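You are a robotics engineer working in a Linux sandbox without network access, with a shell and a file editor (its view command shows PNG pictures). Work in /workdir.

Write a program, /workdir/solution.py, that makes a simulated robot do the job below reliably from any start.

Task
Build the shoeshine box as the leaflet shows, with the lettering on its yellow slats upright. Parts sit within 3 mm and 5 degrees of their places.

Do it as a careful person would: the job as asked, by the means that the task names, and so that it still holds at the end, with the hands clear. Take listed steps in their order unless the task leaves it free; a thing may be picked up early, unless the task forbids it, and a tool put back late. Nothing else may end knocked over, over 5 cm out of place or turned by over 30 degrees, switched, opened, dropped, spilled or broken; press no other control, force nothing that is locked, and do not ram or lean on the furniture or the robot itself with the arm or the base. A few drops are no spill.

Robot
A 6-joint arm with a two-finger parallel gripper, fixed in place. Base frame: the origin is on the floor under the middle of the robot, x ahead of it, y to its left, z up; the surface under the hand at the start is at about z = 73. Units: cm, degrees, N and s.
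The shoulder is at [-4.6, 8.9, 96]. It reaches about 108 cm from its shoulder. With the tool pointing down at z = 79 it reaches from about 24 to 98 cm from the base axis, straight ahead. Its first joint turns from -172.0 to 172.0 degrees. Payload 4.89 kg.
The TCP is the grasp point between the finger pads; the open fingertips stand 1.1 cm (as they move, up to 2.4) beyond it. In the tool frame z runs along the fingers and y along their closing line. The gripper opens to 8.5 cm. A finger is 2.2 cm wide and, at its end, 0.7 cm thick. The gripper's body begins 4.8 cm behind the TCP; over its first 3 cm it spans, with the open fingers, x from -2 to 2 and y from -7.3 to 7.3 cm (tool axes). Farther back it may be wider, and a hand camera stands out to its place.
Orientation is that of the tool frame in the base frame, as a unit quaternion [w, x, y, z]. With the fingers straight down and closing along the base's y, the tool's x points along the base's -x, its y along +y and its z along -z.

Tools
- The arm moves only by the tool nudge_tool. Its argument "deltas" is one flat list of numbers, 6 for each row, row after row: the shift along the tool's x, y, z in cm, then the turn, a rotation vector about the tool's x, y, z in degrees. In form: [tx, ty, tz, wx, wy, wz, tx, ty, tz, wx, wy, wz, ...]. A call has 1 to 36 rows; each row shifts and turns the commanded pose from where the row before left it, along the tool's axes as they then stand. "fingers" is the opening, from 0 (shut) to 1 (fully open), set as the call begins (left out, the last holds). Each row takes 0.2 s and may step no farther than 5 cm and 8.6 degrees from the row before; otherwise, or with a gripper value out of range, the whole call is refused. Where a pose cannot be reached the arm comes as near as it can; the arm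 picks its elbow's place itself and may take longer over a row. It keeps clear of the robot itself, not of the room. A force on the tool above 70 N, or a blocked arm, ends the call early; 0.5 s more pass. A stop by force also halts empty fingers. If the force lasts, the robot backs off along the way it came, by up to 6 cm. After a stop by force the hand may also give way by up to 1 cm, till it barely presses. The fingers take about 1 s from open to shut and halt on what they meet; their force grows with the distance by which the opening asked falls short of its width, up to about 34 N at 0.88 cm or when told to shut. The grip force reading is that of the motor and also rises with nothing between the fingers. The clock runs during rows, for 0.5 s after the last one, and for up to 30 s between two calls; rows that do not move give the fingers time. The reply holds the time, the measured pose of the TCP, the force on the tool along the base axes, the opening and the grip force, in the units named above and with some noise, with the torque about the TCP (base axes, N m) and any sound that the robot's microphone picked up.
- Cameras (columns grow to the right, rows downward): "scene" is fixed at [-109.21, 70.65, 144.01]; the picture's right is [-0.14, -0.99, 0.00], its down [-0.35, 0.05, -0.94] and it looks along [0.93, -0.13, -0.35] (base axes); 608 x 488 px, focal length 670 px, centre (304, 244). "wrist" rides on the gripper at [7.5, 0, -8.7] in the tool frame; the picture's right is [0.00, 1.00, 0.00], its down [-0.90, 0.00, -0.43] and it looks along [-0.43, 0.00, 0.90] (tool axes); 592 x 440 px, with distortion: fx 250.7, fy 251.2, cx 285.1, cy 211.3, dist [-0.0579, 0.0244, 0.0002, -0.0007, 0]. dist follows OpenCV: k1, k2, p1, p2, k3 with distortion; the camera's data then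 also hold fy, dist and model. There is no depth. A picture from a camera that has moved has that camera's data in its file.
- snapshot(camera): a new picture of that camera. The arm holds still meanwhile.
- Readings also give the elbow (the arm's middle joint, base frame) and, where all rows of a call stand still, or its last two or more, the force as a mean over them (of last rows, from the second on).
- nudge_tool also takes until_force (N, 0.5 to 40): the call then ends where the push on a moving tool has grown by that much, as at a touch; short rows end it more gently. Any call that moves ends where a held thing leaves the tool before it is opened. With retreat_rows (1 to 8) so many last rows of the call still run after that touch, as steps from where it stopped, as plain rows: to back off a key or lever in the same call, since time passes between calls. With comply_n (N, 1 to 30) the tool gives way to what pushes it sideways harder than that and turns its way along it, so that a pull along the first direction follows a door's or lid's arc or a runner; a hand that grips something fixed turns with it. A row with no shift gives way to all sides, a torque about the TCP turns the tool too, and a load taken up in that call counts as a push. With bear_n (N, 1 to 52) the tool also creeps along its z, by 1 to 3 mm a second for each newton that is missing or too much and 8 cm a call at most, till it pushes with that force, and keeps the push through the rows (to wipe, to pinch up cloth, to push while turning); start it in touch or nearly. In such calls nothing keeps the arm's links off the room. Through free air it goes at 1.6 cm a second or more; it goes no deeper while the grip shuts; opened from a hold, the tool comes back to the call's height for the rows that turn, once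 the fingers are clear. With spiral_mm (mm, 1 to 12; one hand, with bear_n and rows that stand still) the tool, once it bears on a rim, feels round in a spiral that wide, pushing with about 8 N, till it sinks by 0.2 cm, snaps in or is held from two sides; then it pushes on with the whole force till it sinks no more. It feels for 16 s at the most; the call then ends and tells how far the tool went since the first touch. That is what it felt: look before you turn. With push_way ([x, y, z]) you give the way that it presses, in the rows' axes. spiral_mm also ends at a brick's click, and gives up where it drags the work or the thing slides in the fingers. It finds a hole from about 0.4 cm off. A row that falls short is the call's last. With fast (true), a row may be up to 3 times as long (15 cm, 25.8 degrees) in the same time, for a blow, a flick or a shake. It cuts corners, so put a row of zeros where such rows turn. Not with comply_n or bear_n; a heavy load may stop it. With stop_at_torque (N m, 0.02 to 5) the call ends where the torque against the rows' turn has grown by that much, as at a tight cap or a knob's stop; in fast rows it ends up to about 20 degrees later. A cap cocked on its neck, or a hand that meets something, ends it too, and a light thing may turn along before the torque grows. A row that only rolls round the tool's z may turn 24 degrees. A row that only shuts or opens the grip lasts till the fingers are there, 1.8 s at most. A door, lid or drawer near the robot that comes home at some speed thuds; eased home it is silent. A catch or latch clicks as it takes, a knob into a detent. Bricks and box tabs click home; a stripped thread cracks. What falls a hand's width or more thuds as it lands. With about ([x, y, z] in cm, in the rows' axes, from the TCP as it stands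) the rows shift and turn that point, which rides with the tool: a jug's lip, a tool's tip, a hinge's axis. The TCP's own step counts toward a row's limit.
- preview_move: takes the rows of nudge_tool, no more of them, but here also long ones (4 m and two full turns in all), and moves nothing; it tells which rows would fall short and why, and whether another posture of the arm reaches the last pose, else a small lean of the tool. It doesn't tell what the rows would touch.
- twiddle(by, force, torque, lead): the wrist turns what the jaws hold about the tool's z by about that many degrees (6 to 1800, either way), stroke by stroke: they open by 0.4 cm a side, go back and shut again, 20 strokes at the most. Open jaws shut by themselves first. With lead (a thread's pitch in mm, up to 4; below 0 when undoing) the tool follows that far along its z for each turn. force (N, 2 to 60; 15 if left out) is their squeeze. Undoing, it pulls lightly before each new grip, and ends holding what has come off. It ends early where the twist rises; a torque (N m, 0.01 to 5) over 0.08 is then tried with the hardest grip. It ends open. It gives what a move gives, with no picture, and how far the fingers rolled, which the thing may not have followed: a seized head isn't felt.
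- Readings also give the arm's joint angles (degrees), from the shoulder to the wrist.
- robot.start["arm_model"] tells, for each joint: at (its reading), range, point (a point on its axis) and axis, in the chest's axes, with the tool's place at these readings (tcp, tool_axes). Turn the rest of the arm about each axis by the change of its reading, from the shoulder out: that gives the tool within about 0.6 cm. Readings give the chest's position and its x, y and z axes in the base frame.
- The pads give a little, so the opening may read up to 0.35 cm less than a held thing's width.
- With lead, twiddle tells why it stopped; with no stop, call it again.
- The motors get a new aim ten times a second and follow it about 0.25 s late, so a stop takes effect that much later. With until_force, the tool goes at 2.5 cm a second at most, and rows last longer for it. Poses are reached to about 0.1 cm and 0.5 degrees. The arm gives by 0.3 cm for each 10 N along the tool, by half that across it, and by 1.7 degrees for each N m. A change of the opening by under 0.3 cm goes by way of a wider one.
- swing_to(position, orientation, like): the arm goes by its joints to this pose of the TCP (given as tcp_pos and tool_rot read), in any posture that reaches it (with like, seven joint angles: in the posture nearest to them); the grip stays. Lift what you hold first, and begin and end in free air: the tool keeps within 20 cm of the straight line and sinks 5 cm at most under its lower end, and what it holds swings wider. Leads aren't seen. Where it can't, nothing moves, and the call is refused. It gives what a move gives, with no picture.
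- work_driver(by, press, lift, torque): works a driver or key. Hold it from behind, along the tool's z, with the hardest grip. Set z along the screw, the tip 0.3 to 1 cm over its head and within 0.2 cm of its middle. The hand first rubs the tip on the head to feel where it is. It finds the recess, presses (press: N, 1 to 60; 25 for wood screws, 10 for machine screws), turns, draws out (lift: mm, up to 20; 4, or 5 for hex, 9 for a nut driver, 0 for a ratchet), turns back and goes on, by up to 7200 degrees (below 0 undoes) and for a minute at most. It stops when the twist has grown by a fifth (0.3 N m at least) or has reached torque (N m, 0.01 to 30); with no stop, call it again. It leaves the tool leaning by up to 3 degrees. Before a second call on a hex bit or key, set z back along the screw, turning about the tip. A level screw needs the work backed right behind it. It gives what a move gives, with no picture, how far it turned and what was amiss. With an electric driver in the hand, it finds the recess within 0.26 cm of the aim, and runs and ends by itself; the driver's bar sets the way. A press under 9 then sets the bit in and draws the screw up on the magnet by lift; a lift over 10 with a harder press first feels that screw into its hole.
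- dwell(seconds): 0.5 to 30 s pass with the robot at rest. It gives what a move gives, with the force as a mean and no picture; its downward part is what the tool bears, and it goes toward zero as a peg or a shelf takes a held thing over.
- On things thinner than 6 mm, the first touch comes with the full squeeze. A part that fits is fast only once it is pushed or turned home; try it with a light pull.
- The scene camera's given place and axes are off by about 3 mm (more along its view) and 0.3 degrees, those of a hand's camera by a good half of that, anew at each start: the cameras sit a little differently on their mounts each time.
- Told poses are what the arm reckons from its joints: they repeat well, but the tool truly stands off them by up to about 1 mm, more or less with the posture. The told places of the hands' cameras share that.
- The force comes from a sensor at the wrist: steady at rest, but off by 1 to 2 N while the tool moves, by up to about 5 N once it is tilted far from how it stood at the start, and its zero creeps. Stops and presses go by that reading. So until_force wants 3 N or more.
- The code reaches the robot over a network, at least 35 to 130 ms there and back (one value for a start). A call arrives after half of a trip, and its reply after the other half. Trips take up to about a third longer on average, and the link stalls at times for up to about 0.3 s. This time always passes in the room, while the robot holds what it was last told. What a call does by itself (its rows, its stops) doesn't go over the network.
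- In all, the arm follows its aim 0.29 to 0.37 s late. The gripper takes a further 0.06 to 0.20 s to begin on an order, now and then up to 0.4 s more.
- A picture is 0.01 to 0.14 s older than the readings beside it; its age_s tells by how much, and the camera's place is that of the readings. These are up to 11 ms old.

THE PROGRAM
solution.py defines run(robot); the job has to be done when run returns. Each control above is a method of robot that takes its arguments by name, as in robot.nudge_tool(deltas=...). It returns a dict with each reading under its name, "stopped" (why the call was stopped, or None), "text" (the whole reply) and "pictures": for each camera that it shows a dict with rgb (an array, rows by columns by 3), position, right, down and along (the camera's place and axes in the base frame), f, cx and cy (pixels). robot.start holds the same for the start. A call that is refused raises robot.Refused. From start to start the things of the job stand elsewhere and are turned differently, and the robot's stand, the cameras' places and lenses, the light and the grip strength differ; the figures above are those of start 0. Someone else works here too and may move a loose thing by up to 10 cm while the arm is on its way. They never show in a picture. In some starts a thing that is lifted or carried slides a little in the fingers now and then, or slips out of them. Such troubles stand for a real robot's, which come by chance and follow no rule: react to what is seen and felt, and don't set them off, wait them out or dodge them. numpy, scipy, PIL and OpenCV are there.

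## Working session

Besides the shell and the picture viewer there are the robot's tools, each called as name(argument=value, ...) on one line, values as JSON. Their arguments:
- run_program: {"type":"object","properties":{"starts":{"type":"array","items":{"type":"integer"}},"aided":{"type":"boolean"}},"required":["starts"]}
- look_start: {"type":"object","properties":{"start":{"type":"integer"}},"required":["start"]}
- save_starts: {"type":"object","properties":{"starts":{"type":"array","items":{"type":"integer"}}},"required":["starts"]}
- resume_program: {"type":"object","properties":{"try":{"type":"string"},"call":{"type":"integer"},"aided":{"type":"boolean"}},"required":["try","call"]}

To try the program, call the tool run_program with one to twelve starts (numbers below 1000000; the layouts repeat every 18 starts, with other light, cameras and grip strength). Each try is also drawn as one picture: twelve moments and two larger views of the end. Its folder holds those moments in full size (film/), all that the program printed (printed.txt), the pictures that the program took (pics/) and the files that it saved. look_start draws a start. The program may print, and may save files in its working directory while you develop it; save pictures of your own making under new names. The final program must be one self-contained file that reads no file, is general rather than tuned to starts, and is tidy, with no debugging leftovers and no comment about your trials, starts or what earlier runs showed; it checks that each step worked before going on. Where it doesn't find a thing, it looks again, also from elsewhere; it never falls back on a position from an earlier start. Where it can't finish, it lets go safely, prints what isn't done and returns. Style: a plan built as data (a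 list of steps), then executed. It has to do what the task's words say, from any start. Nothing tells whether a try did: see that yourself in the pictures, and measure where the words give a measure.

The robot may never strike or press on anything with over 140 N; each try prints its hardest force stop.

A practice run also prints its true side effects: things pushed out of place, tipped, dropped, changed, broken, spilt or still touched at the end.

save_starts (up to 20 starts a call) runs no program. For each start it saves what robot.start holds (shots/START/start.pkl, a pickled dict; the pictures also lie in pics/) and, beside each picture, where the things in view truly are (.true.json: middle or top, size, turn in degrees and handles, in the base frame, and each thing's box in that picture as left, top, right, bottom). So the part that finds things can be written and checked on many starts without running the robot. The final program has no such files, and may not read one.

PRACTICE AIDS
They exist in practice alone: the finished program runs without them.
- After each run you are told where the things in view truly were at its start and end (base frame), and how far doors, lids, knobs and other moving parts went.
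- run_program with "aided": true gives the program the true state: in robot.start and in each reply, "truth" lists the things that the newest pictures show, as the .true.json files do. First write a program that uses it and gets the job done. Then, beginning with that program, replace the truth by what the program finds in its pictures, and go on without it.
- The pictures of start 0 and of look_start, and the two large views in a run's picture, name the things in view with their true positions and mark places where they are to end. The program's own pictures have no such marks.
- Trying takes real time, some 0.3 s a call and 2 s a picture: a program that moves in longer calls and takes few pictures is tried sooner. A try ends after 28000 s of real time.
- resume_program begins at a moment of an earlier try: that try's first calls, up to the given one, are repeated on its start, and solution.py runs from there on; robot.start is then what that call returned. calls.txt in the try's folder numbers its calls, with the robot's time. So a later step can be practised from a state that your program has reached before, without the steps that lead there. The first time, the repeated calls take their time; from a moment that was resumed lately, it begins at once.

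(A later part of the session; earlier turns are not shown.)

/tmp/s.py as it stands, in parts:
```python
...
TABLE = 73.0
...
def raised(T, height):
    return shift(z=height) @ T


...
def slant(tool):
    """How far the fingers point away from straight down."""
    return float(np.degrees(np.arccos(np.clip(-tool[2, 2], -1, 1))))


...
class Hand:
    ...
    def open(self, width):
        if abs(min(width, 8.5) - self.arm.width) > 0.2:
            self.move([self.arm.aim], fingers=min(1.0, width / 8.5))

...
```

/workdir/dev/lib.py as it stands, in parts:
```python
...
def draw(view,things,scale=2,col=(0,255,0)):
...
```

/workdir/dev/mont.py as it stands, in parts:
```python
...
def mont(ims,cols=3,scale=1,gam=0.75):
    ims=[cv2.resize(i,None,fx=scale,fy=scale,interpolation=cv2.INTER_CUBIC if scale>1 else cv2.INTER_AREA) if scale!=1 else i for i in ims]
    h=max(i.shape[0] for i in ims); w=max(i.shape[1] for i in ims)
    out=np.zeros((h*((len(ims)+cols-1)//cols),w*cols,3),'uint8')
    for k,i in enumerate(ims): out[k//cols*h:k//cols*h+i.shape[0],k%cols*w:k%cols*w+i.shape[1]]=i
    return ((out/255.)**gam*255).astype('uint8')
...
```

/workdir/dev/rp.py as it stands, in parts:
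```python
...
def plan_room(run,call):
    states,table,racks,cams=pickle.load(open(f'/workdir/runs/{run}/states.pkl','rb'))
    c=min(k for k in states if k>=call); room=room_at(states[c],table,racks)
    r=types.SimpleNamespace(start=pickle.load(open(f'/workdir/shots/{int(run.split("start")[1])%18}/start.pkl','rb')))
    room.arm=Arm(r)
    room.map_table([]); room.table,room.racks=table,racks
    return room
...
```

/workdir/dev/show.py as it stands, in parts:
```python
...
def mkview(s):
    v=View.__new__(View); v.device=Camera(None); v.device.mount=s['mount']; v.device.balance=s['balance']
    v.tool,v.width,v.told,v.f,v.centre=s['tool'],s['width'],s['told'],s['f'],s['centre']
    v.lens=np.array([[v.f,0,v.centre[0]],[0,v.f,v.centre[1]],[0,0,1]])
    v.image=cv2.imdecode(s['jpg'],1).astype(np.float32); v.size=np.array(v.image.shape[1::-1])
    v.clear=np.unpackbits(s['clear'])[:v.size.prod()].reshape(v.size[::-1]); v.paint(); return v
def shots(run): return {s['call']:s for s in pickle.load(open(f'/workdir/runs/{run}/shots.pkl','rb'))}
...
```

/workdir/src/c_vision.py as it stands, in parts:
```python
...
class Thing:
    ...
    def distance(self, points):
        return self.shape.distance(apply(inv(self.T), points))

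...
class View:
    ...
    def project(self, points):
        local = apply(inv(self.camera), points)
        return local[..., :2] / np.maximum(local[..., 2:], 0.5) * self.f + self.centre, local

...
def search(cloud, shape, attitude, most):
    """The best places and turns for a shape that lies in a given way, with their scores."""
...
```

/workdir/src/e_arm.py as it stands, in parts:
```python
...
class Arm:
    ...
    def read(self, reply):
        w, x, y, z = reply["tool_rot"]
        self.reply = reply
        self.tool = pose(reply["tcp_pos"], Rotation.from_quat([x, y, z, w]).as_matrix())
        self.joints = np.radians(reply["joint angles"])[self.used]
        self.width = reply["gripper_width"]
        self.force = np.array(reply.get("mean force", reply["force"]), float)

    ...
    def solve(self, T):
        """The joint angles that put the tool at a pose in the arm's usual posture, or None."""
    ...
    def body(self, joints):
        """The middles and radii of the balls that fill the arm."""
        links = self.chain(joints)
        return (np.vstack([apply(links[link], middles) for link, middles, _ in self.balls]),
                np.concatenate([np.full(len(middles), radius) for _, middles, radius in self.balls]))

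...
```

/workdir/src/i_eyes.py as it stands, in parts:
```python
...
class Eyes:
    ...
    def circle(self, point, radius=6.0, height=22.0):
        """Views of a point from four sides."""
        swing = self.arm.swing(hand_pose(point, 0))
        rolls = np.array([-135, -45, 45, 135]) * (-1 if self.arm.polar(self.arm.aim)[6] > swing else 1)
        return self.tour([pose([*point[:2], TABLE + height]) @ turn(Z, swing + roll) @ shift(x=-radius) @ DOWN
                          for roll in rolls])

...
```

View /workdir/v/show.png

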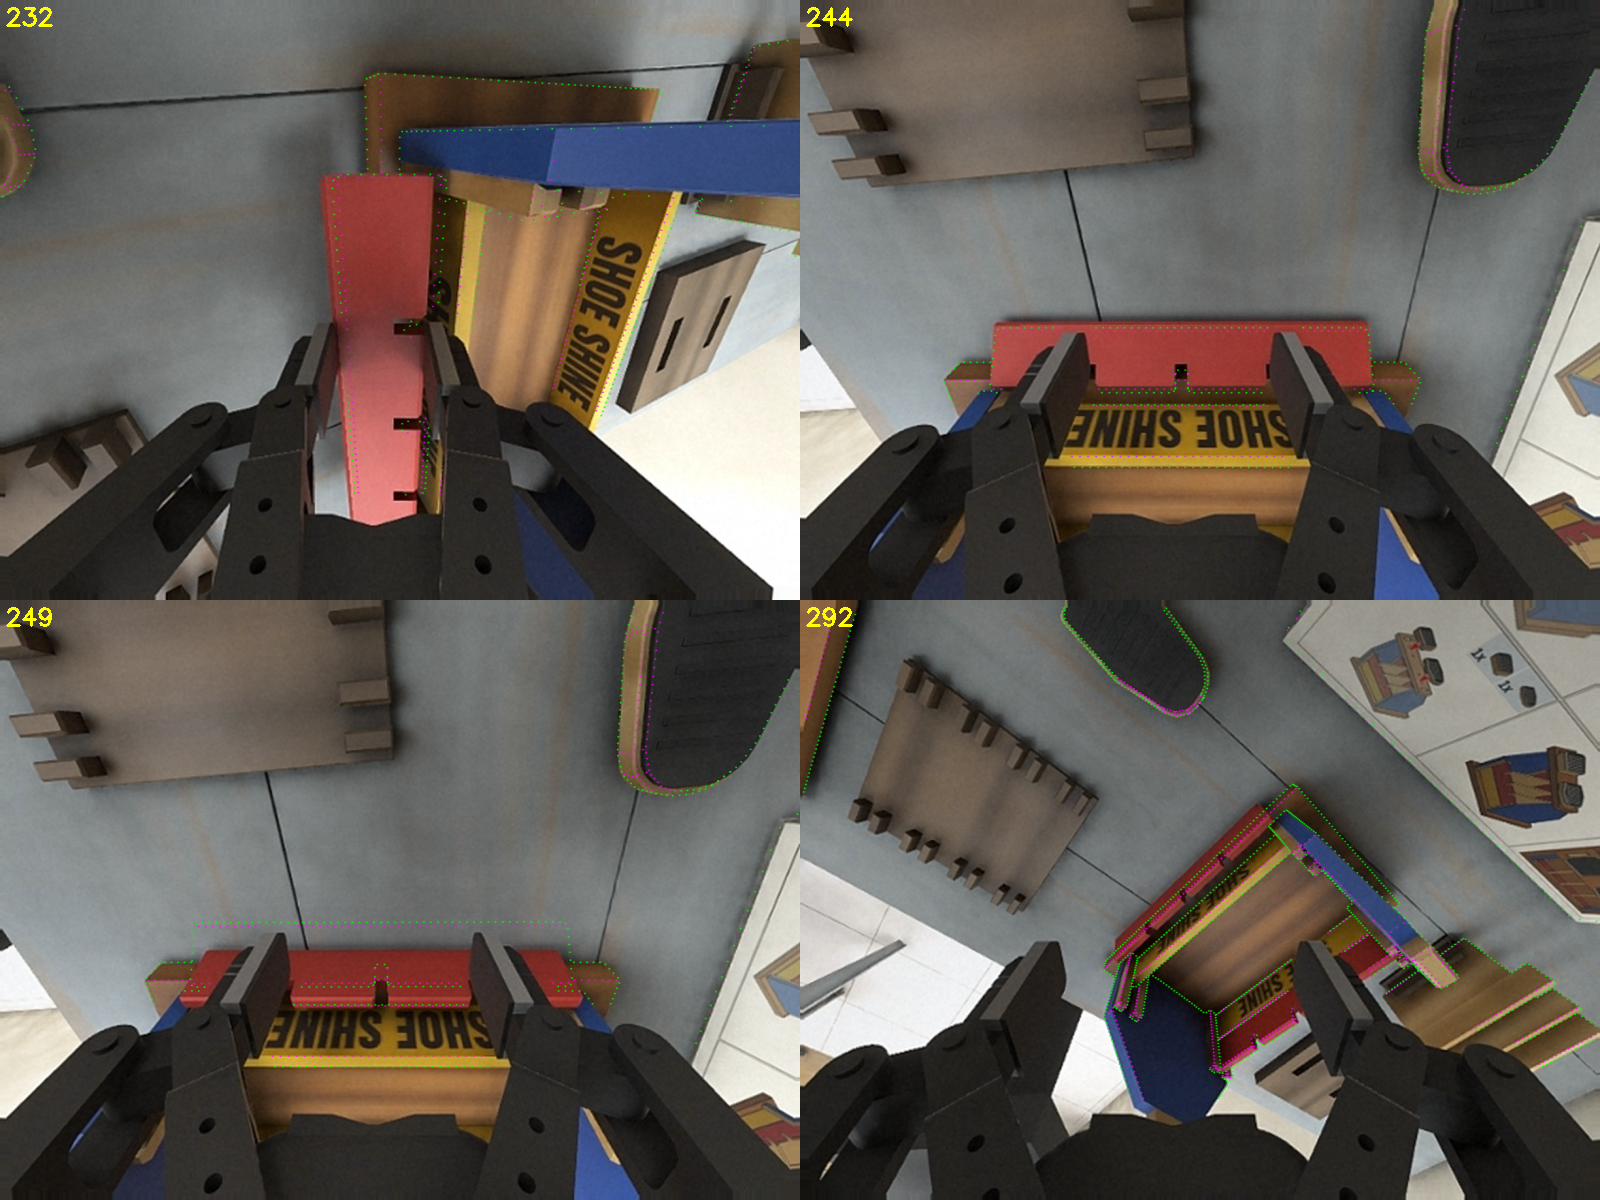

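```bash
cd /workdir && grep -l "leant" runs/*/log.txt; grep -h "leant" runs/*/log.txt | cut -c1-120; python - <<'EOF'
import glob,re
for f in sorted(glob.glob('runs/01[4-79]*/log.txt')+glob.glob('runs/02*/log.txt')):
    L=open(f).read().split('\n')
    for i,l in enumerate(L):
        m=re.search(r'JOB (insert|park) (sole|heel) tread (\[.*?\]) tilt (\d+) cost ([\d.]+) w ([\d.]+) ([\d.]+) slant (\d+)',l)
        if m and int(m[4])>12:
            seg=[]
            for k in L[i+1:]:
                if 'JOB' in k or 'inspect' in k: break
                seg.append(k)
            cl=next((re.sub(r'.*closed ','',k) for k in seg if 'closed' in k),'')
            b=[re.search(r'\[([-\d. ]*)\] bite (.*)',k) for k in seg if '  load' in k]
            n=next((k.split(': the')[-1][:40] for k in seg if 'NOTE' in k),'ok')
            print(f[5:16],m[1][:3],m[2],'tilt',m[4],'cost',m[5],'w',m[6],m[7],'sl',m[8],'|',cl.split(']')[0],'|',b and b[0][1],[x[2] for x in b][:2],n)
EOF
```

```text
runs/021_start93/log.txt
[585] STOP {'the forearm leant on something, up to 9 N': ''}  [55.24, 72.17, 76.46] [-0.4, 0.2, 0.2]
[586] STOP {'the forearm leant on something, up to 13 N': ''}  [55.25, 72.22, 76.55] [-0.9, 1.0, 3.1]
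[587] STOP {'the forearm leant on something, up to 6 N': ''}  [55.25, 72.21, 76.55] [-1.0, 1.1, 3.3]
[588] STOP {'the forearm leant on something, up to 6 N': ''}  [55.23, 72.18, 82.22] [-0.4, 0.3, -0.5]
014_start21 par sole tilt 24 cost 6.2 w 5.7 8.2 sl 14 | 5.73 [0.4  0.28 4.91 | -0.8 -0.6 -0.  ['0.24', '0.23'] ok
015_start37 ins heel tilt 27 cost 2.4 w 7.4 8.5 sl 3 | 7.39 [-0.09 -0.56  3.16 | -0.  -0.6 -0.4 ['1.11', '1.1'] ok
015_start39 par sole tilt 24 cost 6.2 w 5.7 8.2 sl 14 | 5.72 [ 0.04 -2.52  5.64 | -0.8  0.1 -0.2 ['0.24', '0.29'] ok
015_start41 par sole tilt 25 cost 5.0 w 5.7 8.2 sl 7 | 5.64 [0.52 0.54 0.23 | -0.3 -0.5  1.  ['0.33', '0.45'] ok
015_start41 ins heel tilt 27 cost 2.4 w 7.4 8.5 sl 3 | 7.4 [0.37 0.73 0.67 | -0.5 -0.3 -0.4 ['1.29', '1.24'] ok
015_start42 ins heel tilt 26 cost 4.6 w 5.0 7.4 sl 39 | 5.07 [-0.79  1.88  0.1  |  3.   0.8 -4.8 ['1.5']  heel tread cannot reach its seat as it 
015_start42 ins heel tilt 26 cost 4.6 w 5.0 7.4 sl 38 | 5.11 [-0.69  2.18 -0.05 |  7.7 -0.9 -4.1 ['1.15']  heel tread cannot reach its seat as it 
015_start42 ins heel tilt 26 cost 4.6 w 5.0 7.4 sl 38 | 5.07 [-1.02  1.88  0.04 |  7.8 -0.7 -4.3 ['1.15']  heel tread cannot reach its seat as it 
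015_start42 ins heel tilt 26 cost 4.6 w 5.0 7.4 sl 38 | 5.11 [-0.84  2.59 -0.33 |  7.7 -0.9 -4.4 ['1.14']  heel tread cannot reach its seat as it 
015_start42 ins heel tilt 26 cost 3.6 w 7.4 8.5 sl 11 | 7.41 [-0.83 -0.56  3.01 | -0.1  0.1  0.3 ['1.29', '1.4'] ok
016_start46 par sole tilt 90 cost 0.0 w 5.7 7.7 sl 0 | 5.72 [0.89 0.17 0.43 | -0.5  0.8 -0.5 ['2.85', '2.91'] ok
016_start46 par heel tilt 78 cost 0.0 w 1.9000000000000001 3.9 sl 12 |  | [] []  heel tread is not where it was
016_start46 par heel tilt 90 cost 0.0 w 1.9000000000000001 3.9 sl 1 | 1.92 [0.61 0.17 0.44 | -0.1  0.2 -0.1 ['2.32', '1.62'] ok
016_start46 ins heel tilt 26 cost 0.0 w 7.4 8.5 sl 26 | 7.4 [-0.48 -0.93  0.82 | 0.1 1.  1.1 ['1.39'] ok
016_start47 ins sole tilt 89 cost 4.5 w 5.7 7.7 sl 46 | 5.68 [ 0.52 -0.05  4.27 |  1.1 -2.   2.  ['3.01'] ok
016_start47 ins heel tilt 26 cost 0.0 w 7.4 8.5 sl 26 | 7.39 [0.85 0.77 3.53 | 0.4 0.5 0.4 ['1.21']  heel tread slipped out of the fingers
016_start47 par heel tilt 80 cost 0.0 w 5.0 7.0 sl 10 |  | [] [] [183] NOTE heel tread: things have shift
016_start47 par heel tilt 90 cost 4.5 w 5.0 7.0 sl 45 | 4.99 [ 0.96 -0.19  1.03 |  0.1  0.6 -1.7 ['2.9', '2.68'] ok
016_start49 ins sole tilt 25 cost 1.0 w 5.7 7.9 sl 17 | 5.76 [-0.02  1.03  0.47 | 5.  0.6 0.1 ['0.68'] ok
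016_start49 par heel tilt 25 cost 3.6 w 7.4 8.5 sl 11 | 7.4 [ 0.01 -0.34  0.53 | -0.4  0.5  0.3 ['1.31', '1.26'] ok
016_start49 par heel tilt 79 cost 0.0 w 1.9000000000000001 3.9 sl 11 |  | [] [] [154] NOTE heel tread: things have shift
016_start49 par heel tilt 90 cost 0.0 w 1.9000000000000001 3.9 sl 1 | 1.88 [-0.19  0.32  0.5  | 0.3 0.3 0.2 ['2.37', '2.33'] ok
016_start49 ins heel tilt 27 cost 0.0 w 7.4 8.5 sl 27 | 7.4 [0.02 1.78 2.79 | -0.2  2.5  0.2 ['1.46'] ok
016_start50 ins sole tilt 15 cost 0.0 w 5.7 7.7 sl 15 | 5.71 [-0.13  0.04  0.8  | 0.1 0.3 0.1 ['0.67'] ok
016_start50 ins heel tilt 32 cost 1.2 w 7.4 8.5 sl 20 |  | [] [] [105] NOTE heel tread: things have shift
016_start50 ins heel tilt 32 cost 1.2 w 7.4 8.5 sl 20 | 7.4 [-0.2  -0.22  0.29 | -0.4  4.8 -0.7 ['1.2'] ok
017_start55 ins heel tilt 26 cost 2.4 w 7.4 8.5 sl 2 | 7.39 [0.25 0.53 2.67 | -0.1 -0.1 -0.2 ['1.24', '1.01'] ok
017_start57 par sole tilt 24 cost 7.0 w 5.7 8.2 sl 13 | 5.56 [-0.29 -0.24  4.27 |  0.8  1.5 -1.3 ['0.11', '0.11'] ok
017_start58 ins heel tilt 27 cost 0.0 w 7.4 8.5 sl 27 | 7.4 [-0.89  1.53 -0.61 | -0.8  3.  -0.6 ['1.57', '1.37'] ok
017_start59 par sole tilt 24 cost 5.0 w 5.7 8.2 sl 6 | 5.64 [0.03 0.13 2.44 |  0.4 -0.3 -0.6 ['0.36', '0.43'] ok
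017_start59 ins heel tilt 26 cost 2.4 w 7.4 8.5 sl 2 | 7.41 [-0.17 -0.05  1.43 | -0.6 -0.2 -0.6 ['1.25', '1.29'] ok
017_start59 ins sole tilt 24 cost 1.0 w 5.7 7.9 sl 16 |  | [] []  fingers met something beside the sole t
017_start59 par sole tilt 23 cost 1.0 w 5.7 7.9 sl 15 |  | [] []  fingers met something beside the sole t
017_start59 ins sole tilt 23 cost 0.8 w 5.7 7.7 sl 23 |  | [] []  fingers met something beside the sole t
017_start59 ins sole tilt 23 cost 1.8 w 5.7 7.9 sl 15 | 7.96 [-1.19  0.55  1.52 | [] []  fingers missed the sole tread
017_start59 ins sole tilt 23 cost 4.8 w 5.7 6.4 sl 26 |  | [] []  fingers met something beside the sole t
017_start59 ins sole tilt 23 cost 4.8 w 5.7 6.4 sl 25 |  | [] []  fingers met something beside the sole t
017_start59 ins sole tilt 23 cost 2.8 w 5.7 7.7 sl 25 |  | [] []  fingers met something beside the sole t
017_start59 ins sole tilt 22 cost 1.0 w 5.7 6.9 sl 22 |  | [] []  fingers met something beside the sole t
017_start59 ins sole tilt 22 cost 4.0 w 5.7 6.4 sl 25 |  | [] []  fingers met something beside the sole t
017_start59 ins sole tilt 22 cost 1.0 w 5.7 6.9 sl 22 |  | [] []  fingers met something beside the sole t
017_start60 ins sole tilt 24 cost 1.0 w 5.7 7.9 sl 16 | 5.76 [0.7  1.33 0.72 | -6.7 -0.9  0.1 ['0.7', '0.65'] ok
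017_start63 ins heel tilt 26 cost 3.6 w 7.4 8.5 sl 10 | 7.39 [-0.13 -0.11  0.64 | -1.3  0.9  0.2 ['1.11', '1.19'] ok
020_start71 ins sole tilt 20 cost 1.0 w 5.7 7.9 sl 13 | 5.61 [-1.83 -0.43  5.03 | -3.  -0.5 -1.3 ['0.4']  sole tread slipped out of the fingers
020_start71 ins sole tilt 23 cost 1.0 w 5.7 7.9 sl 15 | 5.78 [-0.31 -0.33  1.23 | -3.5 -0.4 -0.4 ['0.66']  sole tread slipped out of the fingers
020_start71 ins sole tilt 22 cost 1.0 w 5.7 7.9 sl 14 | 5.78 [-0.43 -0.45  0.91 | -3.4 -0.6 -0.7 ['0.67', '0.76'] ok
020_start75 par sole tilt 24 cost 7.0 w 5.7 8.2 sl 14 | 5.56 [-0.81  0.53  3.82 |  0.2 -0.1  0.2 ['0.13', '0.12'] ok
020_start75 ins heel tilt 31 cost 2.2 w 5.0 7.4 sl 25 | 5.04 [ 0.11 -0.9  -0.98 |  1.5  2.4 -0.1 ['1.29', '1.37'] ok
020_start77 par sole tilt 25 cost 5.8 w 5.7 8.2 sl 7 |  | [] []  fingers met something beside the sole t
020_start77 ins heel tilt 27 cost 2.4 w 7.4 8.5 sl 3 | 7.45 [ 0.53  1.16 -0.88 | -0.3  1.  -0.6 ['1.45', '1.38'] ok
020_start77 par sole tilt 25 cost 5.0 w 5.7 8.2 sl 7 | 5.64 [0.21 0.57 1.44 | -1.   0.6  1.3 ['0.43', '0.46'] ok
020_start77 par sole tilt 24 cost 6.2 w 5.7 8.2 sl 14 | 5.67 [ 1.54  0.55 -1.11 | -1.   0.2  0.4 ['0.45', '0.5'] ok
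020_start81 ins heel tilt 26 cost 3.6 w 7.4 8.5 sl 10 | 7.38 [0.49 0.76 0.94 | [] []  heel tread slipped out of the fingers
020_start81 ins heel tilt 27 cost 3.6 w 7.4 8.5 sl 10 | 7.38 [-0.27  0.86  0.99 | 0.  0.8 0.3 ['1.26', '1.33'] ok
021_start84 ins heel tilt 89 cost 4.8 w 7.4 8.5 sl 43 | 7.39 [-1.06  1.05  2.67 | 0.1 0.4 0.1 ['1.21', '1.32'] ok
021_start84 ins sole tilt 24 cost 1.0 w 5.7 7.9 sl 16 | 5.57 [ 0.47 -0.22  3.98 | -3.2 -0.2  0.2 ['0.35', '0.22'] ok
021_start89 ins sole tilt 20 cost 1.0 w 5.7 7.9 sl 13 | 5.6 [-1.6  -1.24  3.06 | -3.6 -0.9 -0.9 ['0.36', '0.57'] ok
021_start91 ins heel tilt 26 cost 2.4 w 7.4 8.5 sl 2 | 7.41 [0.09 0.01 2.27 | 1.1 0.3 0.1 ['1.34', '1.29'] ok
021_start91 par sole tilt 25 cost 1.0 w 5.7 8.0 sl 17 | 5.75 [1.   0.15 2.83 | -3.1  0.8  0.3 ['0.87', '0.84'] ok
021_start93 par sole tilt 24 cost 7.0 w 5.7 8.2 sl 14 | 5.56 [-0.66 -1.26  3.02 |  0.2  0.8 -0.3 ['0.11']  sole tread slipped out of the fingers
021_start93 ins sole tilt 25 cost 3.4 w 5.7 7.9 sl 29 | 5.4 [ 0.02 -0.71  8.   | [] []  sole tread slipped out of the fingers
021_start93 ins sole tilt 25 cost 3.4 w 5.7 7.9 sl 28 | 5.31 [-0.03  0.31  7.74 | [] []  sole tread slipped out of the fingers
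021_start93 ins sole tilt 23 cost 1.0 w 5.7 7.9 sl 15 | 5.56 [-0.88  1.01  3.1  | -0.1 -0.1 -0.6 ['0.36']  sole tread slipped out of the fingers
```

```bash
cd /workdir && python dev/show.py 021_start93 584 589 590 543
```

```text
(no output)
```

View /workdir/v/show.png

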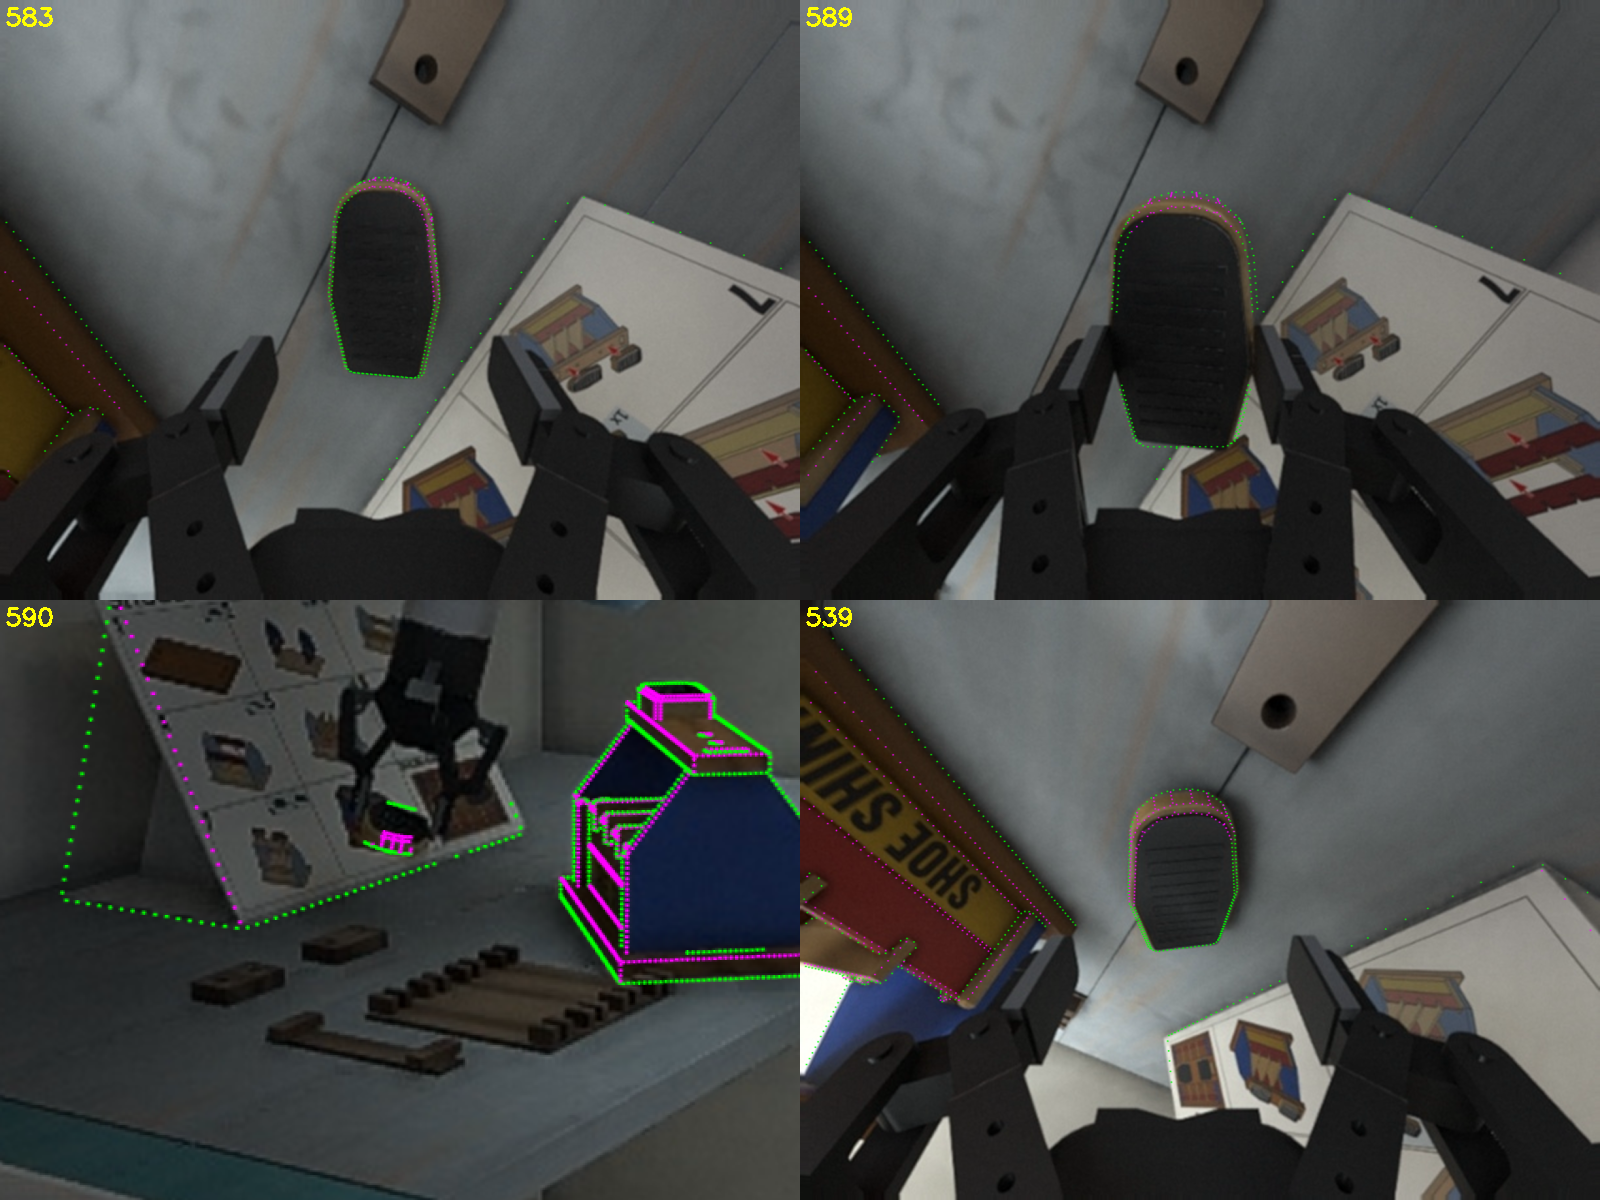

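```bash
cd /workdir && cat > /tmp/t.py <<'EOF'
import sys; sys.argv=['x','lib']
exec(open('/workdir/dev/rp.py').read())
run='021_start93'; room=plan_room(run,589); S=shots(run); arm=room.arm
for dz in (0,-5.7):
    T=raised(S[590]['tool'],dz); j=arm.solve(T); print(np.degrees(j).round(1), slant(T), T[:3,2])
    m,r=arm.body(j)
    for th in room.things:
        d=th.distance(m)-r
        if d.min()<8: print('  ',th.shape.name,d.min().round(2),d.argmin(),m[d.argmin()].round(1))
    print('table',(m[:,2]-r).min()-TABLE)
print(len(m),[len(b[1]) for b in arm.balls]); print(arm.pivots, arm.axes)
s=S[590]; v=mkview(s); im=draw(v,[room.leaflet],2)
m,r=arm.body(arm.solve(s['tool']))
for c,rr in zip(m,r):
    p,l=v.project(c); cv2.circle(im,tuple(int(x) for x in (p+.5)*2),int(2*v.f*rr/l[2]),(0,0,255),1)
cv2.imwrite('v/show.png',mont([im],1,1.3,0.55))
EOF
python /tmp/t.py
```

```text
[ 45.   55.7  59.2 128.   83.2  61.2] 14.675624043841944 [ 0.075  0.242 -0.967]
   heel tread 6.93 28 [ 44.5  57.4 102.7]
table 17.0
[ 45.   59.9  60.3 133.1  83.2  61.2] 14.675624043841944 [ 0.075  0.242 -0.967]
   end panel 3.72 22 [55.5 50.4 97.7]
   end panel 4.53 28 [44.5 57.4 97. ]
   divider 6.62 36 [53.9 67.9 93.4]
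   divider 6.62 36 [53.9 67.9 93.4]
   divider 7.71 36 [53.9 67.9 93.4]
   top board 3.13 28 [44.5 57.4 97. ]
   notched slat 7.87 37 [54.2 68.7 90.3]
   yellow slat 7.97 37 [54.2 68.7 90.3]
   sole tread 5.61 37 [54.2 68.7 90.3]
   heel tread 1.72 22 [55.5 50.4 97.7]
table 13.063336166414658
38 [12, 11, 5, 5, 5]
[[  6.01   0.    96.  ]
 [  5.6   13.79  96.  ]
 [  6.06   0.7  138.5 ]
 [ 44.45   1.85 130.67]
 [ 44.07  14.54 130.67]
 [ 54.05  14.86 120.66]] [[ 0.     0.     1.   ]
 [-0.03   1.     0.   ]
 [-0.03   1.     0.   ]
 [ 0.03  -1.     0.   ]
 [-1.    -0.03   0.001]
 [-0.001  0.002 -1.   ]]
```

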